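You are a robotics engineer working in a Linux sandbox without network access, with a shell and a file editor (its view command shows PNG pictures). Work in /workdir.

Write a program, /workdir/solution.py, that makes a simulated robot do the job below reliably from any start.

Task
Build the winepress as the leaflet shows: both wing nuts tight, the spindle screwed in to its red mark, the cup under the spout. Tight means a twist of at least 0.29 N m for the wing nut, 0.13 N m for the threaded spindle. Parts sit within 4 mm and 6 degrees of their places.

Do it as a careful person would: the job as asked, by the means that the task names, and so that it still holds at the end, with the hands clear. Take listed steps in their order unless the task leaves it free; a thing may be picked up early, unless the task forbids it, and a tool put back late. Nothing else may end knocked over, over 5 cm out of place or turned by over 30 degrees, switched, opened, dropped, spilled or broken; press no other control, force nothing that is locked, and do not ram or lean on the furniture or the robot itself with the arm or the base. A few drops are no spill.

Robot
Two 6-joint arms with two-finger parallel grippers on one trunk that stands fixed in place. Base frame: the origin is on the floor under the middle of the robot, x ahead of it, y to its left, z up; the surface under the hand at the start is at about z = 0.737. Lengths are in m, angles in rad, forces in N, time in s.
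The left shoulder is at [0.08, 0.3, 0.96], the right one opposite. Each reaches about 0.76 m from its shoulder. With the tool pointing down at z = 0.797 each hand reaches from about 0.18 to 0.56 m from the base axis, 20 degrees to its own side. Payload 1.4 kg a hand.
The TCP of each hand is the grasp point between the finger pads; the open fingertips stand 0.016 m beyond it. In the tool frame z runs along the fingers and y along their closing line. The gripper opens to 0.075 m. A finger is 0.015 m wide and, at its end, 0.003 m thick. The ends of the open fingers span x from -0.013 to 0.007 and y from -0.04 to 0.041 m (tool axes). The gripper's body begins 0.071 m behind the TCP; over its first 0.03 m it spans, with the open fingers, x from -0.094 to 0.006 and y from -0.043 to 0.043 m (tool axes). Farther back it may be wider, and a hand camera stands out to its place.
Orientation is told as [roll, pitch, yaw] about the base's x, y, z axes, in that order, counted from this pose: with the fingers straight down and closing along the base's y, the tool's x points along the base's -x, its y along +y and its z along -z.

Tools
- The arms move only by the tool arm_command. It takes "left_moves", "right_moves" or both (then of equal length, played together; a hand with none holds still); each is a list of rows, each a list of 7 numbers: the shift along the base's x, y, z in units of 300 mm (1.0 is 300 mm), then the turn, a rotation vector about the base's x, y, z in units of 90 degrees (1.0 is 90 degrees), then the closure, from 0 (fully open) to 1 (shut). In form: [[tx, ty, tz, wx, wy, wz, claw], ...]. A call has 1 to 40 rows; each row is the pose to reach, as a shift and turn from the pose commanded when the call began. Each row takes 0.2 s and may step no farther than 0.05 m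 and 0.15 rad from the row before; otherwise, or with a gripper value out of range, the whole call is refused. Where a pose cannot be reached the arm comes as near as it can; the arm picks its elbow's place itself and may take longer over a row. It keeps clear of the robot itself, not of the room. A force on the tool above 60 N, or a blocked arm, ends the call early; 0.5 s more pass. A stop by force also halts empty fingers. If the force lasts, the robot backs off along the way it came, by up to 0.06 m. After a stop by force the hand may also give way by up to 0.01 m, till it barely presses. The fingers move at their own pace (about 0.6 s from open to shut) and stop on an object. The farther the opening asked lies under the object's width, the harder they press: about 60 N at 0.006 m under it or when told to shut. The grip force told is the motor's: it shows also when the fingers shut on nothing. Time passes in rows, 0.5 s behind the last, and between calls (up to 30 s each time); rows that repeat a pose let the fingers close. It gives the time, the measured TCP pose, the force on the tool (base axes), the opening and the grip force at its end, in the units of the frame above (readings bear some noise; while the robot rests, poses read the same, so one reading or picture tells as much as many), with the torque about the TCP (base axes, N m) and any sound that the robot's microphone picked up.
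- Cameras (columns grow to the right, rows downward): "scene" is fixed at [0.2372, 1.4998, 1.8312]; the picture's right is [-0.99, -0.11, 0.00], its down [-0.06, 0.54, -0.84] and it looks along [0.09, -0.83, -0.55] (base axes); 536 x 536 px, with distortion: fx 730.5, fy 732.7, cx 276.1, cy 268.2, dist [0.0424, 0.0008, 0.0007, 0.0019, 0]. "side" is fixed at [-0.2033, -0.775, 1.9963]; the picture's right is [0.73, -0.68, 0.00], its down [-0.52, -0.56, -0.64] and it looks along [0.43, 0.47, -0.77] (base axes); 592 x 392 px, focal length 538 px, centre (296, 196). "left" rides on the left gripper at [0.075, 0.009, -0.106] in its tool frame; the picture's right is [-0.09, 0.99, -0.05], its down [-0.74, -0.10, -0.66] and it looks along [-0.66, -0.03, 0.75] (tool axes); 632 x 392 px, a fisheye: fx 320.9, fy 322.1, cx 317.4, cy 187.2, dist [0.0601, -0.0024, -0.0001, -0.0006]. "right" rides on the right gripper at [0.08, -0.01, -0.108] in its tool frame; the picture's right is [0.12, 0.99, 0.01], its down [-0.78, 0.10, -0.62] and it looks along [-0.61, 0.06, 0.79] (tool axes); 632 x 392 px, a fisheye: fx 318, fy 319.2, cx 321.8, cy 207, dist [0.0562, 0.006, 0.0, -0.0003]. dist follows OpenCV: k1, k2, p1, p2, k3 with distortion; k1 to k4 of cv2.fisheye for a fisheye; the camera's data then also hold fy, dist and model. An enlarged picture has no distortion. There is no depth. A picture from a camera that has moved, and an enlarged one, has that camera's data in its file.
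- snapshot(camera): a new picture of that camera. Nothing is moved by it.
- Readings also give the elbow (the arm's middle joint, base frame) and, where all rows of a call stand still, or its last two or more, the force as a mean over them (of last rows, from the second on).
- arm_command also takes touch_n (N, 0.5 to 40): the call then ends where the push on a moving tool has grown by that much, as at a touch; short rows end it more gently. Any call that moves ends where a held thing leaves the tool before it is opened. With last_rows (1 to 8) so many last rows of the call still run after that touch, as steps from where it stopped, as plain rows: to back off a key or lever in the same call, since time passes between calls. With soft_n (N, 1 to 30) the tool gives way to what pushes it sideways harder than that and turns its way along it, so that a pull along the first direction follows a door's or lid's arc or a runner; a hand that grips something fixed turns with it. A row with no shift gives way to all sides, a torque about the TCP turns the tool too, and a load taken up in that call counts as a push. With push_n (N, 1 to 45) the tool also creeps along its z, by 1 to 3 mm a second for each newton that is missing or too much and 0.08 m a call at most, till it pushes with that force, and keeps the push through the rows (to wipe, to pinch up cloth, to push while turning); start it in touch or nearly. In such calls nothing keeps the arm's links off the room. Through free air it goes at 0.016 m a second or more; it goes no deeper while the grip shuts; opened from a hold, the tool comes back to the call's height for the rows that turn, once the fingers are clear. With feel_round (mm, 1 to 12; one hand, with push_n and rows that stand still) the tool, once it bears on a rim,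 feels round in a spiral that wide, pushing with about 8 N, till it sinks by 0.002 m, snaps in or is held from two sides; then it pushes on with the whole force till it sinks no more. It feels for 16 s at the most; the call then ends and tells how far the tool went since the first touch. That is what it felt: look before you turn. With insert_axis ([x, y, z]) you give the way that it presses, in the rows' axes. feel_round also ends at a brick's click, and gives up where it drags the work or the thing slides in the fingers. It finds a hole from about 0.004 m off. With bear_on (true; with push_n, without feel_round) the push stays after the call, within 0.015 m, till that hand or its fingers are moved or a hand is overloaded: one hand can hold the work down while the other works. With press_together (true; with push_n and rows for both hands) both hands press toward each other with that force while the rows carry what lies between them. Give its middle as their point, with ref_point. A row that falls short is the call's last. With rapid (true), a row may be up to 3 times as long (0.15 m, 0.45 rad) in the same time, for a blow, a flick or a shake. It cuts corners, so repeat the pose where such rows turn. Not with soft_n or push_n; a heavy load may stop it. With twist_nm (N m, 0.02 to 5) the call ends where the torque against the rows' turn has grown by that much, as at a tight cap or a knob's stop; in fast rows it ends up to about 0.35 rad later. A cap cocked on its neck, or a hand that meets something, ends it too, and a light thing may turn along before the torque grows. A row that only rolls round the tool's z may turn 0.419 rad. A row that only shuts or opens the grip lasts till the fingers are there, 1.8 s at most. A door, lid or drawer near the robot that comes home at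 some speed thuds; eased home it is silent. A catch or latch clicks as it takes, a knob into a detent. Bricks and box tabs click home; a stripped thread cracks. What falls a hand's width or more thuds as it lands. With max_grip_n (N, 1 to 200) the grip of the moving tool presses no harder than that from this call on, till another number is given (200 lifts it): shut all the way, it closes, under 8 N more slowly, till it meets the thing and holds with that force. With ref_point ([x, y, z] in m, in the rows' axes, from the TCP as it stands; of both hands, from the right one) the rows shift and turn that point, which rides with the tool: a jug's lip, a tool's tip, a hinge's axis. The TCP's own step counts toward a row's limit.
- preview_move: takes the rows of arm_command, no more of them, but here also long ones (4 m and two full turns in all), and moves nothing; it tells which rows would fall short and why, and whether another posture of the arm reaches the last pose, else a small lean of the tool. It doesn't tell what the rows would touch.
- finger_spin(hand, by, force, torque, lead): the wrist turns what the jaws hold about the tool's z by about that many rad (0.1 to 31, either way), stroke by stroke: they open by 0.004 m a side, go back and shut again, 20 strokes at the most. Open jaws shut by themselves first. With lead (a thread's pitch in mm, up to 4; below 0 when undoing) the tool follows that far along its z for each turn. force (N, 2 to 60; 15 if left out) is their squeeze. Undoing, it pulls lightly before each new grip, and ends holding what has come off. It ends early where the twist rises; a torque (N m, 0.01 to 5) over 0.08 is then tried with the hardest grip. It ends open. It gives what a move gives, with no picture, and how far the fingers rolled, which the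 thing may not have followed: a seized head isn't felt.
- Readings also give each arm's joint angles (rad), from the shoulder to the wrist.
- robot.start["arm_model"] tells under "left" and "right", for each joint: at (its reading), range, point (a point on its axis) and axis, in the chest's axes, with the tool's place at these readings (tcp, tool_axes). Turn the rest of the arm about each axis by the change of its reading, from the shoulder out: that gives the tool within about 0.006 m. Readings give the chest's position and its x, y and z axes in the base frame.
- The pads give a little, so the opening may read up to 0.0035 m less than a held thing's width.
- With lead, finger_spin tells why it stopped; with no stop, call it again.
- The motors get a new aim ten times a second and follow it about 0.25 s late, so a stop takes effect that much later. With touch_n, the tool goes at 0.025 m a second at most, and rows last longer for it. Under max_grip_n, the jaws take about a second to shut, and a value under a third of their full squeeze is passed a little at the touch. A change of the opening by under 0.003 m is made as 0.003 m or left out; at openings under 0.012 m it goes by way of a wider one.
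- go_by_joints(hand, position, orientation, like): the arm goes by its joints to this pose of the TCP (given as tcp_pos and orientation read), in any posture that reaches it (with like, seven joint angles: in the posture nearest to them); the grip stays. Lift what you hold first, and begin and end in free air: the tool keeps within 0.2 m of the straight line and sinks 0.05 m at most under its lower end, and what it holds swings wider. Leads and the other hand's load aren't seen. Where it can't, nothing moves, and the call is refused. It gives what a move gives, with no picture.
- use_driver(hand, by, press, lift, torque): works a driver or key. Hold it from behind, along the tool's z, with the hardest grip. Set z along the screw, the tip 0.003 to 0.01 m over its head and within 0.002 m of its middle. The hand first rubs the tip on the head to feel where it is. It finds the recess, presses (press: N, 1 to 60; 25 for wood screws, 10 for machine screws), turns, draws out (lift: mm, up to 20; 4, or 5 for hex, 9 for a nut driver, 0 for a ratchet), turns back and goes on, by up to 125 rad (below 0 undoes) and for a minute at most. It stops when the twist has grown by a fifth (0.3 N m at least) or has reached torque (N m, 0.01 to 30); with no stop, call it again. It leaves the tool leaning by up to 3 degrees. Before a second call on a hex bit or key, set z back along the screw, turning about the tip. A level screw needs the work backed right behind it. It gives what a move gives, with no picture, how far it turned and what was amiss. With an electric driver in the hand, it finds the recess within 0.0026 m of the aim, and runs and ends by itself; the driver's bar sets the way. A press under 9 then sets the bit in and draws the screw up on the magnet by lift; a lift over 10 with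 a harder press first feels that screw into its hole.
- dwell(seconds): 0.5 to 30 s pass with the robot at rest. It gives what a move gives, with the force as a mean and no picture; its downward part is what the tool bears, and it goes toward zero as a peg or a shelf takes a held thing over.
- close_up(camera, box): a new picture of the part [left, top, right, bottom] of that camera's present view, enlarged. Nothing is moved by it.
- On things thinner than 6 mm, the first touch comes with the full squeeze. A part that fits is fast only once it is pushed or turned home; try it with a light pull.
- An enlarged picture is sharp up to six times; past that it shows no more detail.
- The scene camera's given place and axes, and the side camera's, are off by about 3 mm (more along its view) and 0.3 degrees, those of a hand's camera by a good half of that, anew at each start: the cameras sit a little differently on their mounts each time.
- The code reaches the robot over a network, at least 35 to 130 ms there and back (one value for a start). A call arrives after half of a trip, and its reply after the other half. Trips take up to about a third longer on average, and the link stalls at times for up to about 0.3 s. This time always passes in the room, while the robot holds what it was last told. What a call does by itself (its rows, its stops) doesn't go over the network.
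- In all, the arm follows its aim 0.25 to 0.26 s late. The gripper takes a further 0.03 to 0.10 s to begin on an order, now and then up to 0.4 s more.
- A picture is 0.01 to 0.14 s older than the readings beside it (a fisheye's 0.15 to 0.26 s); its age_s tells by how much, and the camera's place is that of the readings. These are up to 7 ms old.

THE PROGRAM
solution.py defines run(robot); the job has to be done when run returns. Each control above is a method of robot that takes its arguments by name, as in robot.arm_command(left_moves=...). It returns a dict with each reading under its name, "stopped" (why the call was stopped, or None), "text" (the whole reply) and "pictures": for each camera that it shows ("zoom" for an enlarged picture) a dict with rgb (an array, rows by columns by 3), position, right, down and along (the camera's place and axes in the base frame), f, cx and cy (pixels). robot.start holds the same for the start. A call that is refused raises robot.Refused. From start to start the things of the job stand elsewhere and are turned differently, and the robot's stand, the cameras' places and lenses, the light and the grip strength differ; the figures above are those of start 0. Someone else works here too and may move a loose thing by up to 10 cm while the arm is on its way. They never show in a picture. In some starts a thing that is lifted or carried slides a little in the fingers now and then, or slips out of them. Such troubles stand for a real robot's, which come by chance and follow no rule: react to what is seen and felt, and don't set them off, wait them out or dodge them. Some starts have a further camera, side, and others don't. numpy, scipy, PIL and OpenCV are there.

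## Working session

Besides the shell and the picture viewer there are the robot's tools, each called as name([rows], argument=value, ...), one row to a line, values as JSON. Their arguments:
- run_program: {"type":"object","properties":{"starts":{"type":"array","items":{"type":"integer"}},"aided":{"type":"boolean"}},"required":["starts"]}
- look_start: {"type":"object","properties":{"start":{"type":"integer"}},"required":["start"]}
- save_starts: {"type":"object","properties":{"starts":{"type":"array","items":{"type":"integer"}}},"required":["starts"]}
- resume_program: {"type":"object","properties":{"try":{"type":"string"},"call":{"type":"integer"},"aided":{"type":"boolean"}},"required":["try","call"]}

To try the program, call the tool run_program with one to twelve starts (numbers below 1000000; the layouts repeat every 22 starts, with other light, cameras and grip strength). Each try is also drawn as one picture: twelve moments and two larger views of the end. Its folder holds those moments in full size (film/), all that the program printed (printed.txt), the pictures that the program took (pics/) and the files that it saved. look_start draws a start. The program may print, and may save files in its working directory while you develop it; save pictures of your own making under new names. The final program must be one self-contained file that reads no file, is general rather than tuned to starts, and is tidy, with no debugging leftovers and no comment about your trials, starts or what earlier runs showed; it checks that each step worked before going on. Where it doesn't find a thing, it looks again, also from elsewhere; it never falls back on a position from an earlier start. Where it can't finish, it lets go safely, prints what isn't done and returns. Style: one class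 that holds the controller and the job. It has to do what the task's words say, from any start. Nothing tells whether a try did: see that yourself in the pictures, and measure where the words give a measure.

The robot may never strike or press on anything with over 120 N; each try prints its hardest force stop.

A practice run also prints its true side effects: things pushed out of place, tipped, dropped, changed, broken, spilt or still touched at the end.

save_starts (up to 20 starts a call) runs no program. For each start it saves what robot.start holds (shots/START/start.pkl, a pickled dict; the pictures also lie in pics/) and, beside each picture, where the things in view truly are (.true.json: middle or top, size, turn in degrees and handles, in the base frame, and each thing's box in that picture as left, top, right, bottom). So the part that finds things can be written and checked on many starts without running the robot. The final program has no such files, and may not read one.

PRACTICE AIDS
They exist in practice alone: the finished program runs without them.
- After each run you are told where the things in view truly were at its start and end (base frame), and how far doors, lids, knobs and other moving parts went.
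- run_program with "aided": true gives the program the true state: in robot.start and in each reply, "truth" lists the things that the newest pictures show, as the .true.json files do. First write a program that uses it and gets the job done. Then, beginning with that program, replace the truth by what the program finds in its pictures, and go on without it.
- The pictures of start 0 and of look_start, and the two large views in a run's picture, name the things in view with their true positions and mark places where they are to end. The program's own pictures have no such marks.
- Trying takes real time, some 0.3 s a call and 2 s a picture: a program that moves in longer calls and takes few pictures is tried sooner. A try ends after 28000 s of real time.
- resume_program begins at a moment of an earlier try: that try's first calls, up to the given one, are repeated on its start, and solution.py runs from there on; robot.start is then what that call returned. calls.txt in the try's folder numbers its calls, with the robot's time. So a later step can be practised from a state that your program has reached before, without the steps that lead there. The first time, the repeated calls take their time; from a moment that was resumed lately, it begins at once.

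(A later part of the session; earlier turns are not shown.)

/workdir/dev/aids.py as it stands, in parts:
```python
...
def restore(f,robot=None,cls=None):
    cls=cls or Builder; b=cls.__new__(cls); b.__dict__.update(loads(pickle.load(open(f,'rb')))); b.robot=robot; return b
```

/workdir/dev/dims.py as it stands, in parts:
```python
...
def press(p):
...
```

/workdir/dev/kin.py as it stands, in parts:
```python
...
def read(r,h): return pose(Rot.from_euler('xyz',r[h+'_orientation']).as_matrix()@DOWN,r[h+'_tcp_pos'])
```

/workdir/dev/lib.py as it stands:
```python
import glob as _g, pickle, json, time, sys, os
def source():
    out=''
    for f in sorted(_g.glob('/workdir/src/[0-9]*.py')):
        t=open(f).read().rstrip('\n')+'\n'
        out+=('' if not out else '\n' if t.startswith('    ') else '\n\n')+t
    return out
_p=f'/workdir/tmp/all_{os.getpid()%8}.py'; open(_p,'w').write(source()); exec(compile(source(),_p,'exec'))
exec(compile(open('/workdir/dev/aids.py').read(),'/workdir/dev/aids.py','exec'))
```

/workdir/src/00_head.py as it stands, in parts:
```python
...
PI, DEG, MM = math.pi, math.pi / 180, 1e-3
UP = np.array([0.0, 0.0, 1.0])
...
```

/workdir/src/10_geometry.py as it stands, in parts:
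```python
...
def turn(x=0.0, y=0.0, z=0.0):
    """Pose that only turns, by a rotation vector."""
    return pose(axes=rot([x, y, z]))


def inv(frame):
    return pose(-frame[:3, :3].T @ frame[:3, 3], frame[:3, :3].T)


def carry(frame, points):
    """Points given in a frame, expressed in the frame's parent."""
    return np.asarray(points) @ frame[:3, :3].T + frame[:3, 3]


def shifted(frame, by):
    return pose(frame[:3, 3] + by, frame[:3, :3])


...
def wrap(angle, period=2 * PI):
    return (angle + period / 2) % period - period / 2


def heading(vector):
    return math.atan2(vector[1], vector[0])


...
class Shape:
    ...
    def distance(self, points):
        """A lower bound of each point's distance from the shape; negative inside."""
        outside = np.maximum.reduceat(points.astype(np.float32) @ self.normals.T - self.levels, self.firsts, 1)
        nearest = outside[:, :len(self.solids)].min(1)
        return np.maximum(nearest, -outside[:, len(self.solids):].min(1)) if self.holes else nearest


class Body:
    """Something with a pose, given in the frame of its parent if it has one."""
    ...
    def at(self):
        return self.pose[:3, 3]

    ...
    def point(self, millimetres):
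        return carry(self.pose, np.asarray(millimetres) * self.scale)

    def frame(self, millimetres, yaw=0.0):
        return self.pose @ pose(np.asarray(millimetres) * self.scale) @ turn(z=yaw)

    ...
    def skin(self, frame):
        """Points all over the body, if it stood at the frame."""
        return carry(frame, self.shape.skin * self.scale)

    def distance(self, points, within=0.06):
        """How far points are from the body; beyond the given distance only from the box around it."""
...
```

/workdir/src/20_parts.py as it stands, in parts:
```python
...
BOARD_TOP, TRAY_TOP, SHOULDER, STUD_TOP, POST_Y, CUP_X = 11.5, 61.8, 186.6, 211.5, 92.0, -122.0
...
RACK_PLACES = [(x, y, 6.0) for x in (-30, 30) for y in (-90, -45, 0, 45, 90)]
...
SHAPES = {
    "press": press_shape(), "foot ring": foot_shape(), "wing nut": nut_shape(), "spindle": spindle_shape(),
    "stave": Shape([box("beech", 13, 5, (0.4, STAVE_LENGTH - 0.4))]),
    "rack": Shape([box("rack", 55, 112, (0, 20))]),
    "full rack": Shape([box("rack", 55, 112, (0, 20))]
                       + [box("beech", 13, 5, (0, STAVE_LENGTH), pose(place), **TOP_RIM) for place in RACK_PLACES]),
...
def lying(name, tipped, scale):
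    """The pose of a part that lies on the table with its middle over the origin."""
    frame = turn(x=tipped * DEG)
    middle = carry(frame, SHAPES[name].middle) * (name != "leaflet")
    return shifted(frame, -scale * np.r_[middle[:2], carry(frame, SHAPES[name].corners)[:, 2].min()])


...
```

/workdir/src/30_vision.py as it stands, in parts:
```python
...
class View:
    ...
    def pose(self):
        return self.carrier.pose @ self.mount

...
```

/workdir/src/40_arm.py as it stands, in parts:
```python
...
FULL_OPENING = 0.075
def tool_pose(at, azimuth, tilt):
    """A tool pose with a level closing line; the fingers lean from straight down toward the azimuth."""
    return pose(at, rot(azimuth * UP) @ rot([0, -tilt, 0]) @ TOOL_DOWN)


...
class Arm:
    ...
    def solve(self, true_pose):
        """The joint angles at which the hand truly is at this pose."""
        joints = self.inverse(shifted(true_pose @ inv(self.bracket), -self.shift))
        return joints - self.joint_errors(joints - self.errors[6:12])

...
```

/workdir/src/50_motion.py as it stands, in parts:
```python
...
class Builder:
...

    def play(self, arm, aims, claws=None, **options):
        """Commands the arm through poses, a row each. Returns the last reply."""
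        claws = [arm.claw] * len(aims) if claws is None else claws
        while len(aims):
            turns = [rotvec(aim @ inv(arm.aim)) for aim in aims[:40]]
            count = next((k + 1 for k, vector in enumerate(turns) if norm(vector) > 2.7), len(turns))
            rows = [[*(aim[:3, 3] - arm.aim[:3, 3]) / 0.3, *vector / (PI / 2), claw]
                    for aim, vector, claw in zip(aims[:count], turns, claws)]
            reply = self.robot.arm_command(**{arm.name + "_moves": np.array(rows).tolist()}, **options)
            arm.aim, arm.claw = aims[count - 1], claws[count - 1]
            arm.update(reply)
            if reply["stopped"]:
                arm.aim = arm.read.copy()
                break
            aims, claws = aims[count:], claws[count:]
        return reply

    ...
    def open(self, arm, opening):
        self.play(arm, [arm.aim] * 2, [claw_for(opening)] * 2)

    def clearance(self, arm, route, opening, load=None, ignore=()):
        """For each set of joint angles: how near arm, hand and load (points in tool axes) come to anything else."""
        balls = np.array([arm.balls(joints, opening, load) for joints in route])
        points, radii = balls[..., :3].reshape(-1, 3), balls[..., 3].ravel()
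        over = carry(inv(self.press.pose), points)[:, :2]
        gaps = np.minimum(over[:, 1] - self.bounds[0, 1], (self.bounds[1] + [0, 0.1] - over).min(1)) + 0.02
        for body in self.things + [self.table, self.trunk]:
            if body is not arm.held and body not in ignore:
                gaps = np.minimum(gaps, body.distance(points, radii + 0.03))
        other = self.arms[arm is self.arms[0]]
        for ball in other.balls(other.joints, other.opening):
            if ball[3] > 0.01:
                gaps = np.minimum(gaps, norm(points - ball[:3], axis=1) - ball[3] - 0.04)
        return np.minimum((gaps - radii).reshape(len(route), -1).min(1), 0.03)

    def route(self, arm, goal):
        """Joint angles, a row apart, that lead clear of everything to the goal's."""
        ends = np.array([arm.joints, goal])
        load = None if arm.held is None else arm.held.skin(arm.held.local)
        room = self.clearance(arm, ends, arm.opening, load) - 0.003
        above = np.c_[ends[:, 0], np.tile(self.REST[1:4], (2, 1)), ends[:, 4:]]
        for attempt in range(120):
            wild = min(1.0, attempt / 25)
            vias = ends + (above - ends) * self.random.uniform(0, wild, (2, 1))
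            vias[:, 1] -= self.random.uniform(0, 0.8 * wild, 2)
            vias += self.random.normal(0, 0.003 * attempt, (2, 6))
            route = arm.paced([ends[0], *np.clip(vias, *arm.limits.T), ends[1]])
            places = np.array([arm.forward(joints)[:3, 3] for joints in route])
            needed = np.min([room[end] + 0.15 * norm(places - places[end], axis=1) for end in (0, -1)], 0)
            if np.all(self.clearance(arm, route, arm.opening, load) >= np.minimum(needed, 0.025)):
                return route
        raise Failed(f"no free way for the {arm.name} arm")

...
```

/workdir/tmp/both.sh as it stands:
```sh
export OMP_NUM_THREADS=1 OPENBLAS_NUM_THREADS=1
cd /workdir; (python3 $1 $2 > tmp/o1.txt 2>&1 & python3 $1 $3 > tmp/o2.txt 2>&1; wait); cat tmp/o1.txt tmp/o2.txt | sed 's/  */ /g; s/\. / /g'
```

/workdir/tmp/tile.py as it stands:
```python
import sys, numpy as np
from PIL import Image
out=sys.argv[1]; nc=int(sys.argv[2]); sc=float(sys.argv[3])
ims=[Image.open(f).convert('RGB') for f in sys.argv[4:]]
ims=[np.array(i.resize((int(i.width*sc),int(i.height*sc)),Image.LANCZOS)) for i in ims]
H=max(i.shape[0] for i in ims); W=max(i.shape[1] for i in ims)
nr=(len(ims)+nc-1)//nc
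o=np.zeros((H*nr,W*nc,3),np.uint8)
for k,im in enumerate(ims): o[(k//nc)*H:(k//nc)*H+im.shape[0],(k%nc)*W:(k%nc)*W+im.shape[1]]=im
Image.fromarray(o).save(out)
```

```bash
cd /workdir && cat > src/45_grips.py <<'E'
# ---------------------------------------------------------------- ways to hold the parts (millimetres and degrees)

class Grip:
    """A point of a part that lies between the pads, some depth from the fingers' ends, and the fingers' direction."""

    def __init__(self, at, azimuth, tilt, width, depth=8, spare=8, cost=0.0):
        self.at, self.azimuth, self.tilt, self.width = np.array(at), azimuth, tilt, width
        self.depth, self.spare, self.cost = depth, spare, cost

    def tool(self, scale):
        """The hand's pose in the part's frame."""
        return tool_pose(self.at * scale, self.azimuth * DEG, self.tilt * DEG) @ pose((self.depth - 16) * MM * UP)

    def opening(self, scale, spare=None):
        return min(self.width * scale + 2 * (spare or self.spare) * MM, FULL_OPENING)


def wall_grips(radius, width, angles, lowest, tilts):
    """Grips across a round wall; the fingers reach down to the lowest height."""
    return [Grip((radius * math.cos(angle * DEG), radius * math.sin(angle * DEG),
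                  lowest + 8 * math.cos(tilt * DEG) + 6 * abs(math.sin(tilt * DEG))), angle + way, tilt, width)
            for angle in angles for way in (90, -90) for tilt in tilts]


TILTS = (-30, -15, 0, 15, 25, 32, 38, 43, 48, 53, 58, 64, 70)
GRIPS = {
    "foot ring": wall_grips(57.4, 22.3, range(36, 145, 18), 3.5, TILTS),
    "top ring": wall_grips(57.4, 22.1, [0], 3.5, TILTS),
    "stave": [Grip((0, 0, 65), azimuth, tilt, width, 11, 6, cost) for tilt in TILTS
              for azimuth, width, cost in ((0, 10, 0.0), (90, 26, 0.1))],
    "plate": [Grip((0, 0, 49), 0, tilt, 25.8) for tilt in TILTS],
    "beam": [Grip((0, 0, 15.5 + 5 * math.cos(tilt * DEG) + 6 * abs(math.sin(tilt * DEG))), azimuth, tilt, 26.6, 5)
             for azimuth in range(0, 180, 15) for tilt in TILTS],
    "wing nut": [Grip((0, 0, 16.4), 0, tilt, 41.6, 5) for tilt in (-25, 0, 25, *range(40, 150, 8))],
    "spindle": [Grip((0, 0, 45), 90, tilt, 11.7, 6) for tilt in range(54, 140, 8)],
    "cup": [Grip((0, 0, 26), 0, tilt, 50.5, 12) for tilt in TILTS],
}

# Into how many equal turns about its axis a part's symmetry is divided.
TURNS = {"top ring": 24, "plate": 24, "cup": 24}


def symmetries(name):
    count = TURNS.get(name, 2)
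    return [turn(z=2 * PI * k / count) for k in range(count)]
E
python3 - <<'E'
import re
s=open('/workdir/src/50_motion.py').read()
a=s.index('    def clearance('); b=s.index('    def route(')
s=s[:a]+'''    def gaps(self, balls, ignore=()):
        """How far each ball is from the things, the table, the trunk and the walls at the table's far and right ends."""
        points, radii = balls[..., :3].reshape(-1, 3), balls[..., 3].ravel()
        over = carry(inv(self.press.pose), points)[:, :2]
        gaps = np.minimum(over[:, 1] - self.bounds[0, 1], (self.bounds[1] + [0, 0.1] - over).min(1)) + 0.02
        for body in self.things + [self.table, self.trunk]:
            if body not in ignore:
                gaps = np.minimum(gaps, body.distance(points, radii + 0.03))
        return (gaps - radii).reshape(balls.shape[:-1])

    def clearance(self, arm, route):
        """For each set of joint angles: how near arm, hand and load come to anything else."""
        load = None if arm.held is None else arm.held.skin(arm.held.local)
        balls = np.array([arm.balls(joints, arm.opening, load) for joints in route])
        gaps, other = self.gaps(balls, [arm.held]), self.other(arm)
        for ball in other.balls(other.joints, other.opening):
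            if ball[3] > 0.01:
                gaps = np.minimum(gaps, norm(balls[..., :3] - ball[:3], axis=-1) - balls[..., 3] - ball[3] - 0.04)
        return np.minimum(gaps.min(1), 0.03)

    def strain(self, arm, tools, opening, ignore=()):
        """How awkward a series of hand poses is: infinite if one is out of reach or too near to something."""
        route, slack = [], 1.0
        for tool in tools:
            route.append(arm.solve(tool))
            slack = min(slack, arm.slack(route[-1]))
            if slack < 0.04:
                return math.inf
        balls = np.array([arm.balls(joints, opening) for joints in route])
        wanted = np.clip(0.15 * norm(balls[0, :, :3] - tools[0][:3, 3], axis=1), 0.004, 0.02)
        room = min(1.0, (self.gaps(balls, ignore) / wanted).min())
        return 0.1 / slack + 0.3 / room + 0.2 * route[0][4] ** 2 if room > 0.25 else math.inf

'''+s[b:]
s=s.replace('''        load = None if arm.held is None else arm.held.skin(arm.held.local)
        room = self.clearance(arm, ends, arm.opening, load) - 0.003''','''        room = self.clearance(arm, ends) - 0.003''').replace('self.clearance(arm, route, arm.opening, load)','self.clearance(arm, route)')
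s=s.replace('''    def play(''','''    def other(self, arm):
        return self.arms[arm is self.arms[0]]

    def play(''')
open('/workdir/src/50_motion.py','w').write(s)
E
cat > dev/p1.py <<'E'
exec(open('/workdir/dev/lib.py').read())
def options(b,name,frame,rise,ignore):
    out={}
    for arm in b.arms:
        for gi,g in enumerate(GRIPS[name]):
            c=min(b.strain(arm,[T,shifted(T,rise*UP)],g.opening(b.scale,4),ignore) for T in [frame@s@g.tool(b.scale) for s in symmetries(name)])
            if c<99: out[arm.name[0],gi]=c
    return out
def say(name,A,B):
    both={k:A[k]+B[k] for k in A if k in B}
    if both:
        k=min(both,key=both.get); return f"{k[0]}{GRIPS[name][k[1]].tilt}:{both[k]:.1f}"
    return '['+''.join(sorted({k[0] for k in A}))+'>'+''.join(sorted({k[0] for k in B}))+']'
for i in map(int,sys.argv[1:]):
    b=restore(f'state/survey{i}.pkl'); P=b.press; s=b.scale; t=time.time(); out=[]
    get=lambda n:[p for p in b.things if p.name==n]
    rack=get('full rack')[0]; rack.shape=SHAPES['rack']; b.things+=[Body('stave',SHAPES['stave'],rack.frame(p),scale=s) for p in RACK_PLACES]
    def do(p,target,rise,lift=0.02):
        out.append(p.name[:4]+' '+say(p.name,options(b,p.name,p.pose,lift,[]),options(b,p.name,target,rise,[p]))); p.local=target
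    foot=get('foot ring')[0]; do(foot,P.frame((0,0,TRAY_TOP),PI/2),0.158)
    slots=[foot.pose@pose(f[:3,3]*s,f[:3,:3]) for f in map(slot_frame,range(10))]; slots.sort(key=lambda f:-f[0,3])
    left=get('stave'); o=[]
    for f in slots:
        B=options(b,'stave',f,0.02,[]); best=[]
        As=[options(b,'stave',p.pose,0.03,[]) for p in left]
        k=int(np.argmin([min([A[k]+B[k] for k in A if k in B]+[99]) for A in As])); o.append(say('stave',As[k],B)); left.pop(k).local=f
    out.append('st '+' '.join(o))
    do(get('top ring')[0],P.frame((0,0,TRAY_TOP+70)),0.02)
    do(get('plate')[0],P.frame((0,0,TRAY_TOP)),0.095)
    do(get('beam')[0],P.frame((0,0,SHOULDER),PI/2),0.033)
    for p,y in zip(get('wing nut'),(1,-1)): do(p,P.frame((0,y*POST_Y,SHOULDER+14)),0.02)
    do(get('spindle')[0],P.frame((0,0,SHOULDER)),0.035)
    do(get('cup')[0],P.frame((CUP_X,0,BOARD_TOP)),0.003)
    print(i,'; '.join(out),f'{time.time()-t:.0f}s',flush=True)
E
bash tmp/both.sh dev/p1.py "0 1 2 3 4 5 6" "7 8 9 10 11 12 13"
```

```text
0 foot [>lr]; st r48:0.9 r32:1.6 [lr>] [lr>] [lr>] r48:1.0 r48:0.9 l38:0.9 r70:2.3 l38:1.0; top [>lr]; plat [l>]; beam r48:1.0; wing [>lr]; wing [>lr]; spin r78:2.3; cup [>lr] 6s
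1 foot [>lr]; st r58:1.2 [lr>] [lr>] [l>] [l>] l48:0.9 l53:0.9 [lr>r] l48:0.9 l53:1.4; top [>lr]; plat [l>]; beam r53:1.4; wing [>lr]; wing [>lr]; spin r78:1.8; cup l38:0.9 5s
2 foot [>lr]; st r58:0.9 [lr>] [lr>] [lr>] [l>] l48:1.0 l58:0.9 r70:1.4 l48:0.9 l53:1.3; top [>lr]; plat [l>]; beam l64:0.9; wing [>lr]; wing [>lr]; spin [>r]; cup l38:1.0 6s
3 foot [>lr]; st r58:0.9 [lr>] [lr>] [lr>] [lr>] r48:1.0 r48:0.9 l64:0.9 r70:2.1 [lr>r]; top [>lr]; plat [l>]; beam r48:0.9; wing [>lr]; wing [>r]; spin [l>r]; cup r43:1.0 5s
4 foot [>lr]; st l58:1.5 [lr>] [lr>] [l>] [l>] l58:0.9 l48:1.0 l48:0.9 [l>r] l43:1.1; top [>lr]; plat [l>]; beam r48:1.0; wing [>lr]; wing [>lr]; spin [>lr]; cup l53:0.9 5s
5 foot [>lr]; st l43:1.1 [lr>] [lr>] [l>] [l>] l48:0.9 l48:0.9 r64:1.3 l38:0.8 l32:0.9; top [>lr]; plat [l>]; beam r48:0.9; wing [>lr]; wing [>lr]; spin [>lr]; cup l38:0.9 6s
6 foot [>lr]; st r58:0.9 [lr>] [lr>] [lr>] [l>] l64:1.0 l58:1.1 l53:0.9 [lr>r] l53:1.4; top [>lr]; plat [l>]; beam r48:1.1; wing [>lr]; wing [>lr]; spin [>lr]; cup l48:0.9 6s
7 foot [>lr]; st l38:1.0 [l>] l25:1.7 [l>] [l>] l48:0.9 l48:0.9 l32:0.8 l25:1.1 l25:1.0; top [>lr]; plat [l>]; beam l48:0.9; wing [>lr]; wing [>lr]; spin [>lr]; cup r48:0.9 6s
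8 foot [>lr]; st l53:1.5 [lr>] [lr>] [lr>] [l>] l48:0.9 l48:1.0 l43:0.9 [l>r] l43:1.0; top [>lr]; plat [l>]; beam r53:1.3; wing [>lr]; wing [>lr]; spin [>l]; cup r38:0.9 5s
9 foot [>lr]; st r58:1.1 [lr>] [lr>] [l>] [l>] l48:0.9 l48:1.0 l38:0.9 [l>r] l32:1.0; top [>lr]; plat [l>]; beam r48:0.9; wing [>lr]; wing [>lr]; spin [>lr]; cup r38:0.9 5s
10 foot [>lr]; st l58:1.3 [lr>] [lr>] [l>] [l>] l53:0.9 l58:0.9 r64:1.5 l53:0.9 l58:1.7; top [>lr]; plat [l>]; beam r48:1.1; wing [>lr]; wing [>lr]; spin r86:2.1; cup l53:0.9 4s
11 foot [>lr]; st r43:0.9 r32:1.8 [lr>] [lr>] [lr>] r48:0.9 r48:0.9 l43:1.0 r64:1.8 l38:1.1; top [>lr]; plat [l>]; beam r48:0.9; wing [>lr]; wing [>lr]; spin [r>lr]; cup r38:1.0 6s
12 foot [>lr]; st r38:0.9 [lr>r] l25:1.1 [lr>] [lr>] l48:1.5 l48:1.6 l25:1.0 l0:1.1 l25:1.1; top [>lr]; plat [l>]; beam r38:1.0; wing [>lr]; wing [>lr]; spin r86:2.6; cup l38:1.0 7s
13 foot [>lr]; st r48:0.9 l32:1.6 r25:1.5 [lr>] [lr>] r53:1.0 l48:1.0 l0:1.4 l32:0.9 l25:0.9; top [>lr]; plat [l>]; beam r43:1.0; wing [>lr]; wing [>lr]; spin r86:2.1; cup r38:1.0 6s
```

```bash
cd /workdir && cat >> dev/aids.py <<'E'
def why(b,arm,T,opening,ignore=()):
    q=arm.solve(T); B=arm.balls(q,opening); w=np.clip(0.15*norm(B[:,:3]-T[:3,3],axis=1),0.004,0.02); g=b.gaps(B,ignore); k=np.argmin(g/w)
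    body=min([x for x in b.scene+[b.trunk] if x not in ignore],key=lambda x:x.distance(B[k:k+1,:3])[0])
    return f"slack {arm.slack(q):.2f} gap {g[k]*1e3:.1f}/{w[k]*1e3:.0f} ball {(carry(inv(T),B[k,:3])*1e3).round()} {body.name}"
E
cat > tmp/q.py <<'E'
exec(open('/workdir/dev/lib.py').read())
b=restore('state/survey0.pkl'); get=lambda n:[p for p in b.things if p.name==n]
p=get('foot ring')[0]; print(p.at,b.press.pose)
for g in GRIPS['foot ring'][3:26:3]: print(g.azimuth,g.tilt,why(b,b.arms[1],p.pose@g.tool(b.scale),g.opening(b.scale,4)))
p=get('wing nut')[0]
for g in GRIPS['wing nut'][4::2]: print(g.azimuth,g.tilt,*[why(b,b.arms[1],p.pose@s@g.tool(b.scale),g.opening(b.scale,4)) for s in symmetries('wing nut')])
E
python3 tmp/q.py
```

```text
[ 0.61 -0.37  0.74] [[ 1.   -0.05  0.    0.52]
 [ 0.05  1.   -0.   -0.06]
 [-0.    0.    1.    0.74]
 [ 0.    0.    0.    1.  ]]
126 15 slack -0.57 gap -4.8/8 ball [41. 34. -0.] foot ring
126 38 slack 0.19 gap -2.5/4 ball [ 2. 19. -0.] foot ring
126 53 slack 0.68 gap -7.9/20 ball [  88.  -10. -116.] beam
126 70 slack 0.55 gap -20.8/20 ball [  75.   -9. -117.] table
-54 0 slack -0.45 gap -4.5/6 ball [-32. -21.   9.] foot ring
-54 32 slack -1.30 gap -5.7/20 ball [-123. -143.  106.] table
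-54 48 slack -1.79 gap -25.0/20 ball [-176. -323.  179.] table
-54 64 slack -2.28 gap 6.5/20 ball [-133. -354.  243.] table
0 48 slack -1.10 gap -15.6/4 ball [ -3. -23.  13.] table slack -1.00 gap -57.0/20 ball [   3.    9. -223.] trunk
0 64 slack -1.22 gap -24.5/5 ball [-25. -18. -13.] table slack -1.09 gap -11.6/4 ball [ 3. 27. 11.] table
0 80 slack -1.33 gap -50.9/20 ball [ -59.   -6. -125.] table slack -1.11 gap -11.7/4 ball [ 3. 27. 11.] table
0 96 slack -1.40 gap -56.6/13 ball [-63. -13. -58.] table slack -0.98 gap -11.5/4 ball [ 3. 27.  6.] table
0 112 slack -1.44 gap -45.3/9 ball [-41.  -6. -39.] table slack -0.59 gap -11.7/4 ball [ 3. 27.  6.] table
0 128 slack -1.43 gap -39.1/6 ball [-18.  -5. -39.] table slack -0.10 gap -12.0/4 ball [ 2. 28. -0.] table
0 144 slack -1.38 gap -42.8/9 ball [ -0. -10. -57.] press slack -0.00 gap -12.2/4 ball [ 2. 28. -0.] table
```

```bash
cd /workdir && cat > tmp/q.py <<'E'
exec(open('/workdir/dev/lib.py').read())
for i in (0,1,5):
  b=restore(f'state/survey{i}.pkl')
  print([(p.name[:4],round((p.point(p.shape.corners)[:,2].min()-b.press.at[2])*1e3,1),round(math.acos(p.pose[2,2])/DEG)) for p in b.things])
for t in (98,116): print(carry(lying('wing nut',t,1),[0,0,16.4]),carry(lying('wing nut',t,1),[0,0,11]))
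E
python3 tmp/q.py; ls runs/005_start4/pics | grep png | tr '\n' ' '; grep -n "nut" dev/e*.py | head
```

```text
[('pres', np.float64(-0.0), 0), ('leaf', np.float64(-0.9), 1), ('full', np.float64(-0.4), 0), ('foot', np.float64(-0.4), 0), ('top ', np.float64(-0.3), 0), ('beam', np.float64(-0.2), 0), ('plat', np.float64(0.0), 0), ('bloc', np.float64(-0.3), 0), ('cup', np.float64(0.0), 0), ('wing', np.float64(-0.4), 98), ('wing', np.float64(-0.2), 116), ('spin', np.float64(0.2), 87)]
[('pres', np.float64(-0.0), 0), ('leaf', np.float64(-2.3), 1), ('full', np.float64(-0.4), 0), ('foot', np.float64(-0.8), 0), ('top ', np.float64(-0.4), 0), ('beam', np.float64(-0.1), 0), ('plat', np.float64(-0.2), 0), ('bloc', np.float64(0.3), 0), ('cup', np.float64(0.5), 0), ('wing', np.float64(-0.4), 98), ('wing', np.float64(-0.2), 98), ('spin', np.float64(0.2), 87)]
[('pres', np.float64(-0.0), 0), ('leaf', np.float64(0.1), 0), ('full', np.float64(-0.4), 0), ('foot', np.float64(-0.5), 0), ('top ', np.float64(-0.4), 0), ('beam', np.float64(-1.0), 0), ('plat', np.float64(-0.2), 0), ('bloc', np.float64(0.2), 0), ('cup', np.float64(0.3), 0), ('wing', np.float64(0.1), 98), ('wing', np.float64(0.0), 116), ('spin', np.float64(0.2), 87)]
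[ 0.   -5.35  6.43] [0.   0.   7.18]
[ 0.   -4.85  4.58] [0.   0.   6.95]
000_left.png 000_right.png 000_scene.png 000_side.png 003_zoom.png 004_zoom.png 007_zoom.png 008_zoom.png 012_zoom.png 013_zoom.png 014_zoom.png 015_zoom.png 016_zoom.png 017_zoom.png 018_zoom.png 019_zoom.png 020_zoom.png 021_zoom.png 022_zoom.png 023_zoom.png 024_zoom.png 025_zoom.png 026_zoom.png 027_zoom.png 028_zoom.png 029_zoom.png 030_zoom.png 031_zoom.png 033_right.png 034_zoom.png 037_right.png 038_zoom.png 040_right.png 041_zoom.png 043_right.png 044_zoom.png 047_right.png 048_zoom.png 050_right.png 051_zoom.png dev/e2.py:19:    for n,X,p,az,t,r in (('nut',[0.596,-0.492,0.737],[0.535,-0.47,0.79],-20,10,0.035),('nutb',[0.596,-0.492,0.737],[0.57,-0.53,0.79],30,25,0.035),('spindle',[0.46,-0.31,0.737],[0.45,-0.31,0.83],0,-5,0.07),('cup',[0.417,-0.222,0.751],[0.39,-0.23,0.82],10,0,0.05),('beam',[0.577,-0.289,0.742],[0.52,-0.29,0.81],10,3,0.09),('foot',[0.787,-0.199,0.739],[0.66,-0.24,0.88],20,40,0.08)):
```

```bash
cd /workdir && sed -i 's/Grip((0, 0, 16.4), 0, tilt, 41.6, 5)/Grip((0, 0, 16.4), 90, tilt, 41.6, 1)/' src/45_grips.py && python3 - <<'E'
s=open('/workdir/src/10_geometry.py').read()
s=s.replace('''        outside = np.maximum.reduceat(points.astype(np.float32) @ self.normals.T - self.levels, self.firsts, 1)
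''','''        beyond = points.astype(np.float32) @ self.normals.T - self.levels
        beyond[:, (self.outward < 0) & (np.abs(self.normals[:, 2]) > 0.99)] = -np.inf  # holes count as open at both ends
        outside = np.maximum.reduceat(beyond, self.firsts, 1)
''')
open('/workdir/src/10_geometry.py','w').write(s)
E
bash tmp/both.sh dev/p1.py "0 1 2 3 4 5 6" "7 8 9 10 11 12 13" | sed 's/; st [^;]*;/;/'; P=runs/005_start4/pics; python3 tmp/tile.py tmp/m1.png 3 0.8 $P/034_zoom.png $P/038_zoom.png $P/041_zoom.png $P/048_zoom.png $P/051_zoom.png $P/016_zoom.png
```

```text
0 foot r43:0.9; top l38:0.9; plat [l>r]; beam r48:1.0; wing [r>l]; wing [>]; spin r78:2.3; cup [>lr] 6s
1 foot [>lr]; top l48:1.1; plat [l>]; beam r53:1.4; wing [>]; wing [>r]; spin r78:1.8; cup l38:0.9 5s
2 foot l48:1.1; top r48:1.0; plat [l>r]; beam l64:0.9; wing [>]; wing r72:1.6; spin [>r]; cup l38:1.0 5s
3 foot [l>lr]; top r48:1.3; plat [l>r]; beam r48:0.9; wing [>l]; wing [>]; spin [l>r]; cup r43:1.0 5s
4 foot [>lr]; top l38:1.0; plat [l>]; beam r48:1.0; wing [>l]; wing [l>]; spin [>lr]; cup l53:0.9 5s
5 foot [l>lr]; top r43:0.9; plat l32:1.0; beam r48:0.9; wing [r>l]; wing [r>r]; spin [>lr]; cup l38:0.9 5s
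6 foot r48:1.9; top l48:1.1; plat [l>r]; beam r48:1.1; wing [r>l]; wing [r>]; spin [>lr]; cup l48:0.9 5s
7 foot [r>lr]; top l38:0.9; plat l25:0.9; beam l48:0.9; wing [l>]; wing [>r]; spin [>lr]; cup r48:0.9 5s
8 foot r48:1.5; top l48:0.9; plat [l>]; beam r53:1.3; wing [>l]; wing [l>]; spin [>l]; cup r38:0.9 5s
9 foot [>lr]; top l38:1.0; plat [l>]; beam r48:0.9; wing [>l]; wing [>]; spin [>lr]; cup r38:0.9 5s
10 foot [l>lr]; top r43:1.3; plat [l>]; beam r48:1.1; wing [l>]; wing [r>r]; spin r86:2.1; cup l53:0.9 5s
11 foot [r>lr]; top l48:1.0; plat [l>r]; beam r48:0.9; wing [lr>l]; wing [l>]; spin [r>lr]; cup r38:1.0 6s
12 foot l43:0.9; top r38:0.9; plat l25:0.9; beam r38:1.0; wing [r>lr]; wing [>r]; spin r86:2.6; cup l38:1.0 6s
13 foot r43:1.1; top l38:0.9; plat l32:1.1; beam r43:1.0; wing [lr>l]; wing [>r]; spin r86:2.1; cup r38:1.0 6s
```

View /workdir/tmp/m1.png

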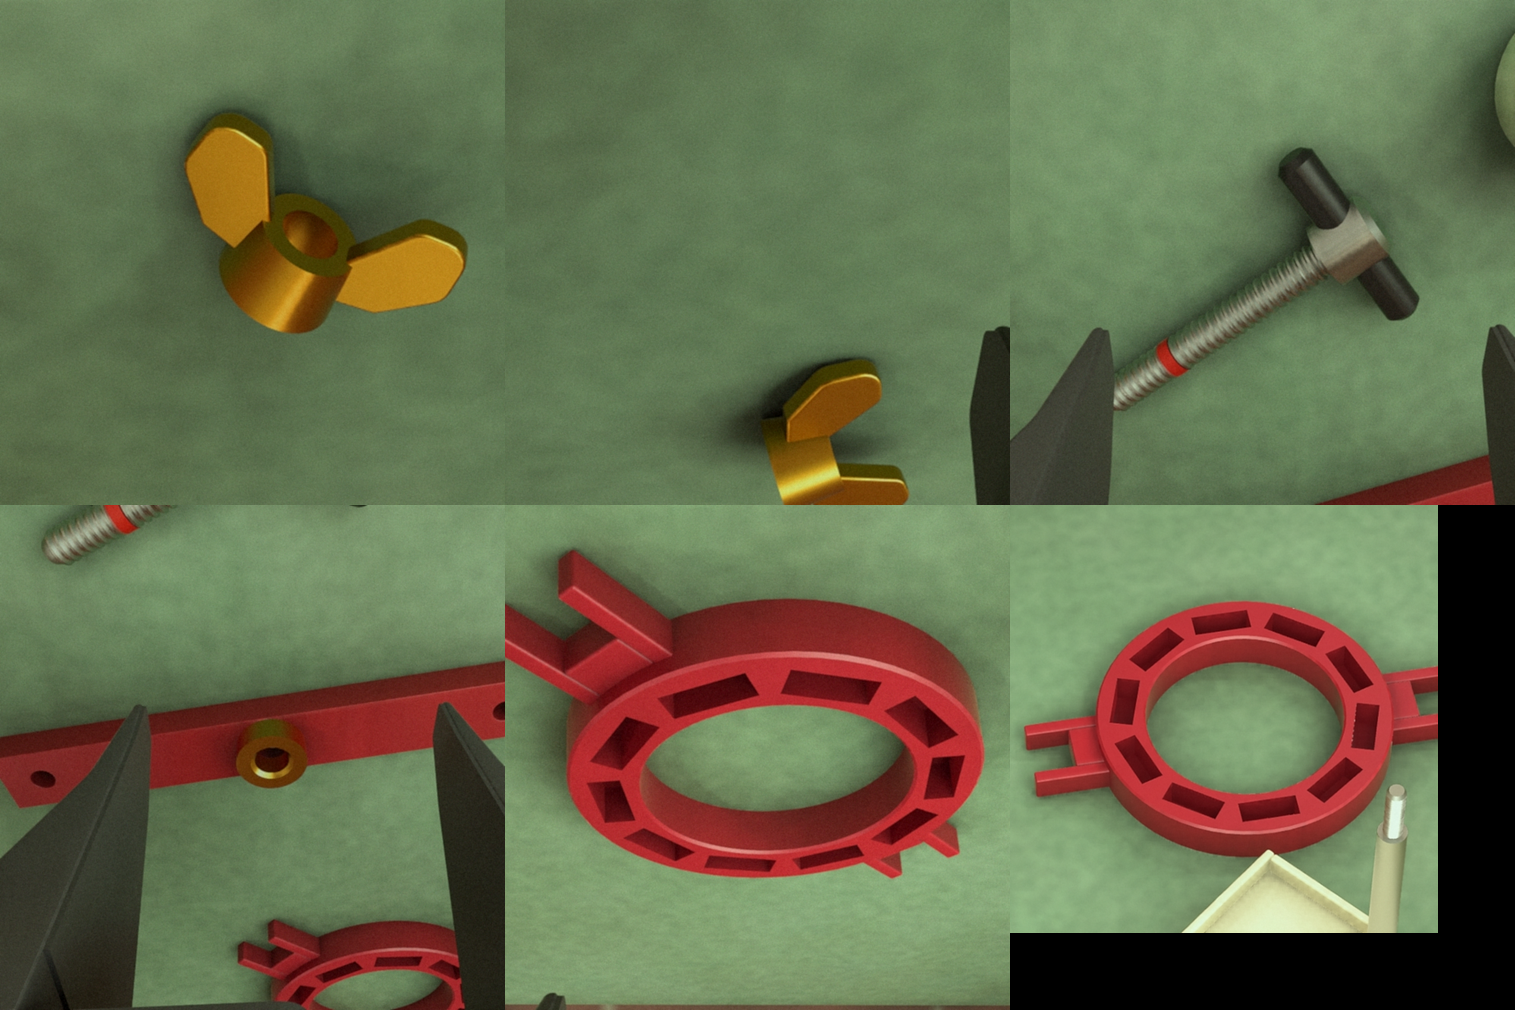

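```bash
cd /workdir && cat > tmp/q.py <<'E'
exec(open('/workdir/dev/lib.py').read())
b=restore('state/survey10.pkl'); P=b.press; s=b.scale
get=lambda n:[p for p in b.things if p.name==n]
foot=get('foot ring')[0]; foot.local=P.frame((0,0,TRAY_TOP),PI/2)
slots=[foot.pose@pose(f[:3,3]*s,f[:3,:3]) for f in map(slot_frame,range(10))]
for f in slots:
    o=[]
    for arm in b.arms:
      for az in (0,90):
        for sy in symmetries('stave'):
          c=[(b.strain(arm,[T,shifted(T,.02*UP)],g.opening(s,3)),g.tilt) for g in GRIPS['stave'] if g.azimuth==az for T in [f@sy@g.tool(s)]]
          ok=[t for v,t in c if v<99]
          if ok: o.append(f"{arm.name[0]}{'face' if az==0 else 'edge'}{wrap(heading((f@sy)[:3,0])/DEG+az,360):.0f}:{min(ok)}-{max(ok)}({min(c)[0]:.1f})")
    print(round(heading(f[:3,3]-P.at)/DEG),*o)
b.things+=[Body('stave',SHAPES['stave'],f,scale=s) for f in slots]
get('top ring')[0].local=P.frame((0,0,TRAY_TOP+70)); get('beam')[0].local=P.frame((0,0,SHOULDER),PI/2)
for g in GRIPS['wing nut'][4::3]: print(g.tilt,why(b,b.arms[1],P.frame((0,-POST_Y,SHOULDER+14),-PI/2+.3)@g.tool(s),g.opening(s,4)))
b.things.remove(get('beam')[0])
for g in GRIPS['plate'][5:]: print(g.tilt,why(b,b.arms[0],P.frame((0,0,TRAY_TOP),-.45)@g.tool(s),g.opening(s,3)),why(b,b.arms[0],P.frame((0,0,TRAY_TOP+92),-.45)@g.tool(s),g.opening(s,3)))
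E
python3 tmp/q.py
```

```text
177 lface-93:53-70(0.7) ledge-3:32-70(0.4) rface87:43-70(0.6) rface-93:-30--30(2.1) redge-3:32-70(0.5)
-147 lface-57:38-70(0.4) redge33:32-70(0.4)
-111 lface-21:43-70(0.4) rface-21:43-70(0.5)
-75
-39 ledge-39:53-70(0.5)
-3 ledge-3:58-70(0.6) redge-3:58-64(0.7)
33 redge33:53-64(0.5)
69
105 lface15:43-70(0.5) rface15:43-70(0.4)
141 ledge-39:32-70(0.4) rface51:38-70(0.4)
48 slack 0.90 gap 38.0/20 ball [  66.   -4. -118.] top ring
72 slack 1.06 gap 39.0/18 ball [   1.   -1. -120.] beam
96 slack 0.22 gap 23.0/20 ball [  92.   -5. -117.] press
120 slack -0.43 gap -12.5/20 ball [  92.   -5. -117.] press
144 slack -0.73 gap -28.8/20 ball [ -43.   -7. -239.] cup
32 slack -0.25 gap -7.9/7 ball [ 14. -27. -38.] top ring slack -0.47 gap 37.1/20 ball [ 124.    9. -132.] top ring
38 slack 0.25 gap 2.3/6 ball [ -3.  27. -32.] top ring slack -0.25 gap 35.0/20 ball [  91.   10. -127.] top ring
43 slack 0.56 gap 0.5/9 ball [ -5.  30. -52.] top ring slack 0.16 gap 37.3/20 ball [  62.    8. -122.] top ring
48 slack 0.76 gap -2.9/9 ball [ -5.  30. -52.] top ring slack 0.52 gap 34.3/20 ball [  50.    7. -122.] top ring
53 slack 0.92 gap -6.7/9 ball [ -5.  30. -52.] top ring slack 0.74 gap 32.5/19 ball [  37.    6. -121.] top ring
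58 slack 1.05 gap -10.8/9 ball [ -5.  30. -52.] top ring slack 0.90 gap 31.6/19 ball [  25.    4. -121.] top ring
64 slack 1.17 gap -16.0/9 ball [ -5.  30. -52.] top ring slack 1.07 gap 40.4/18 ball [   0.    1. -120.] press
70 slack 0.96 gap -15.3/9 ball [ -5. -30. -52.] top ring slack 1.20 gap 39.4/18 ball [ -12.   -0. -120.] press
```

```bash
cd /workdir && cat dev/e3.py dev/handfit.py; ls runs/006_start4/pics runs/007_start0/pics | grep png | tr '\n' ' '
```

```text
def run(robot):
    np.set_printoptions(suppress=True,linewidth=200,precision=1)
    A=Arm(robot,'left'); rad=np.radians
    A.go(pose(tool(0,rad(20)),[0.42,0.25,1.02]))
    T=pose(tool(rad(-20),rad(45)),[0.55,0.03,1.0]); A.go(T); q0=A.q.copy()
    def play(qs,lab):
        rows=[]
        for q in qs:
            F=A.k.fk(q); rows.append(list(np.r_[(F[:3,3]-A.cmd[:3,3])/0.3,logr(F[:3,:3]@A.cmd[:3,:3].T)/(np.pi/2),0]))
        r=robot.arm_command(left_moves=rows); A.cmd=F; return show(r,lab,qs[-1])
    def show(r,lab,qc):
        M=read(r,'left'); q=np.array(r['left_joint angles'])[IDX]; qi=A.k.ik(M,q)[0]
        print(lab,r['clock'],'cmd',(qc-q0)*1e3,'q',((q-q0)*1e3).round(),'qi',(qi-q0)*1e3,'p',(M[:3,3]-T[:3,3])*1e3,r['left_wrist_force']); return qi
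    for k in range(2): show(robot.dwell(seconds=2),'dwell',q0)
    qc=q0.copy(); q=play([q0],'same')
    for k in range(6): qc=qc+(q0-q); q=play([qc,qc],'int')
    for d in (40,35,30,20,10,5,0,-5,-10,-20,-22,-24): play([q0+d*1e-3]*2,'step')
    for rep in range(2):
        play([q0+(-1)**rep*0.04]*2,'away')
        play([q0+np.array([8,14,24,24,20,24])*1e-3*(-1)**(k//2)*(1-k//2/10) for k in range(22)],'dither')
from dimfit import *
import kin
D1,TT=pickle.load(open('dims.pkl','rb'))
for n in B: D[n].update(D1[n]); B[n].shape=SH[n](D[n]); B[n].local=TT[n]
for c in cams: cams[c].local=TT[c]
log=pickle.load(open('../runs/004_start4/log.pkl','rb'))
G=grip(D['grip']); ims=[]; HV=[]
for h,cmd,r,s in log:
    T=kin.read(r,h); p=s['pictures'][h]; hand=Body('hand',G,T.copy()); v=View(p,hand,inv(T)@campose(p))
    sc=lambda v:scene(v)+[v.carrier]
    t=time.time(); a=align(v,list(B.values()),hand,spread(6,3),sc(v)); t1=time.time()
    out,C=fit([(v,b) for b in B.values()],{hand:spread(8,3)},sc,0.006)
    d=offset(T,hand.local)
    print(h[0],f'{a:.2f} {t1-t:.2f} {time.time()-t1:.2f} m{np.mean(np.concatenate([o.match for o in out])):.2f}','tool',d[:3]*1e3,d[3:]/DEG,'world',T[:3,:3]@d[:3]*1e3,'sd',np.sqrt(np.diag(C))[:3]*1e3, np.array(r[h+'_joint angles'])[kin.IDX])
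    ims.append(draw(v,out)); HV.append(v)
tile([ims[k] for k in (1,7,10,16)],2)
000_left.png 000_right.png 000_scene.png 000_side.png 000_left.png 000_right.png 000_scene.png 000_side.png 006_left.png 009_left.png 011_left.png 012_right.png 015_right.png 017_right.png 
```

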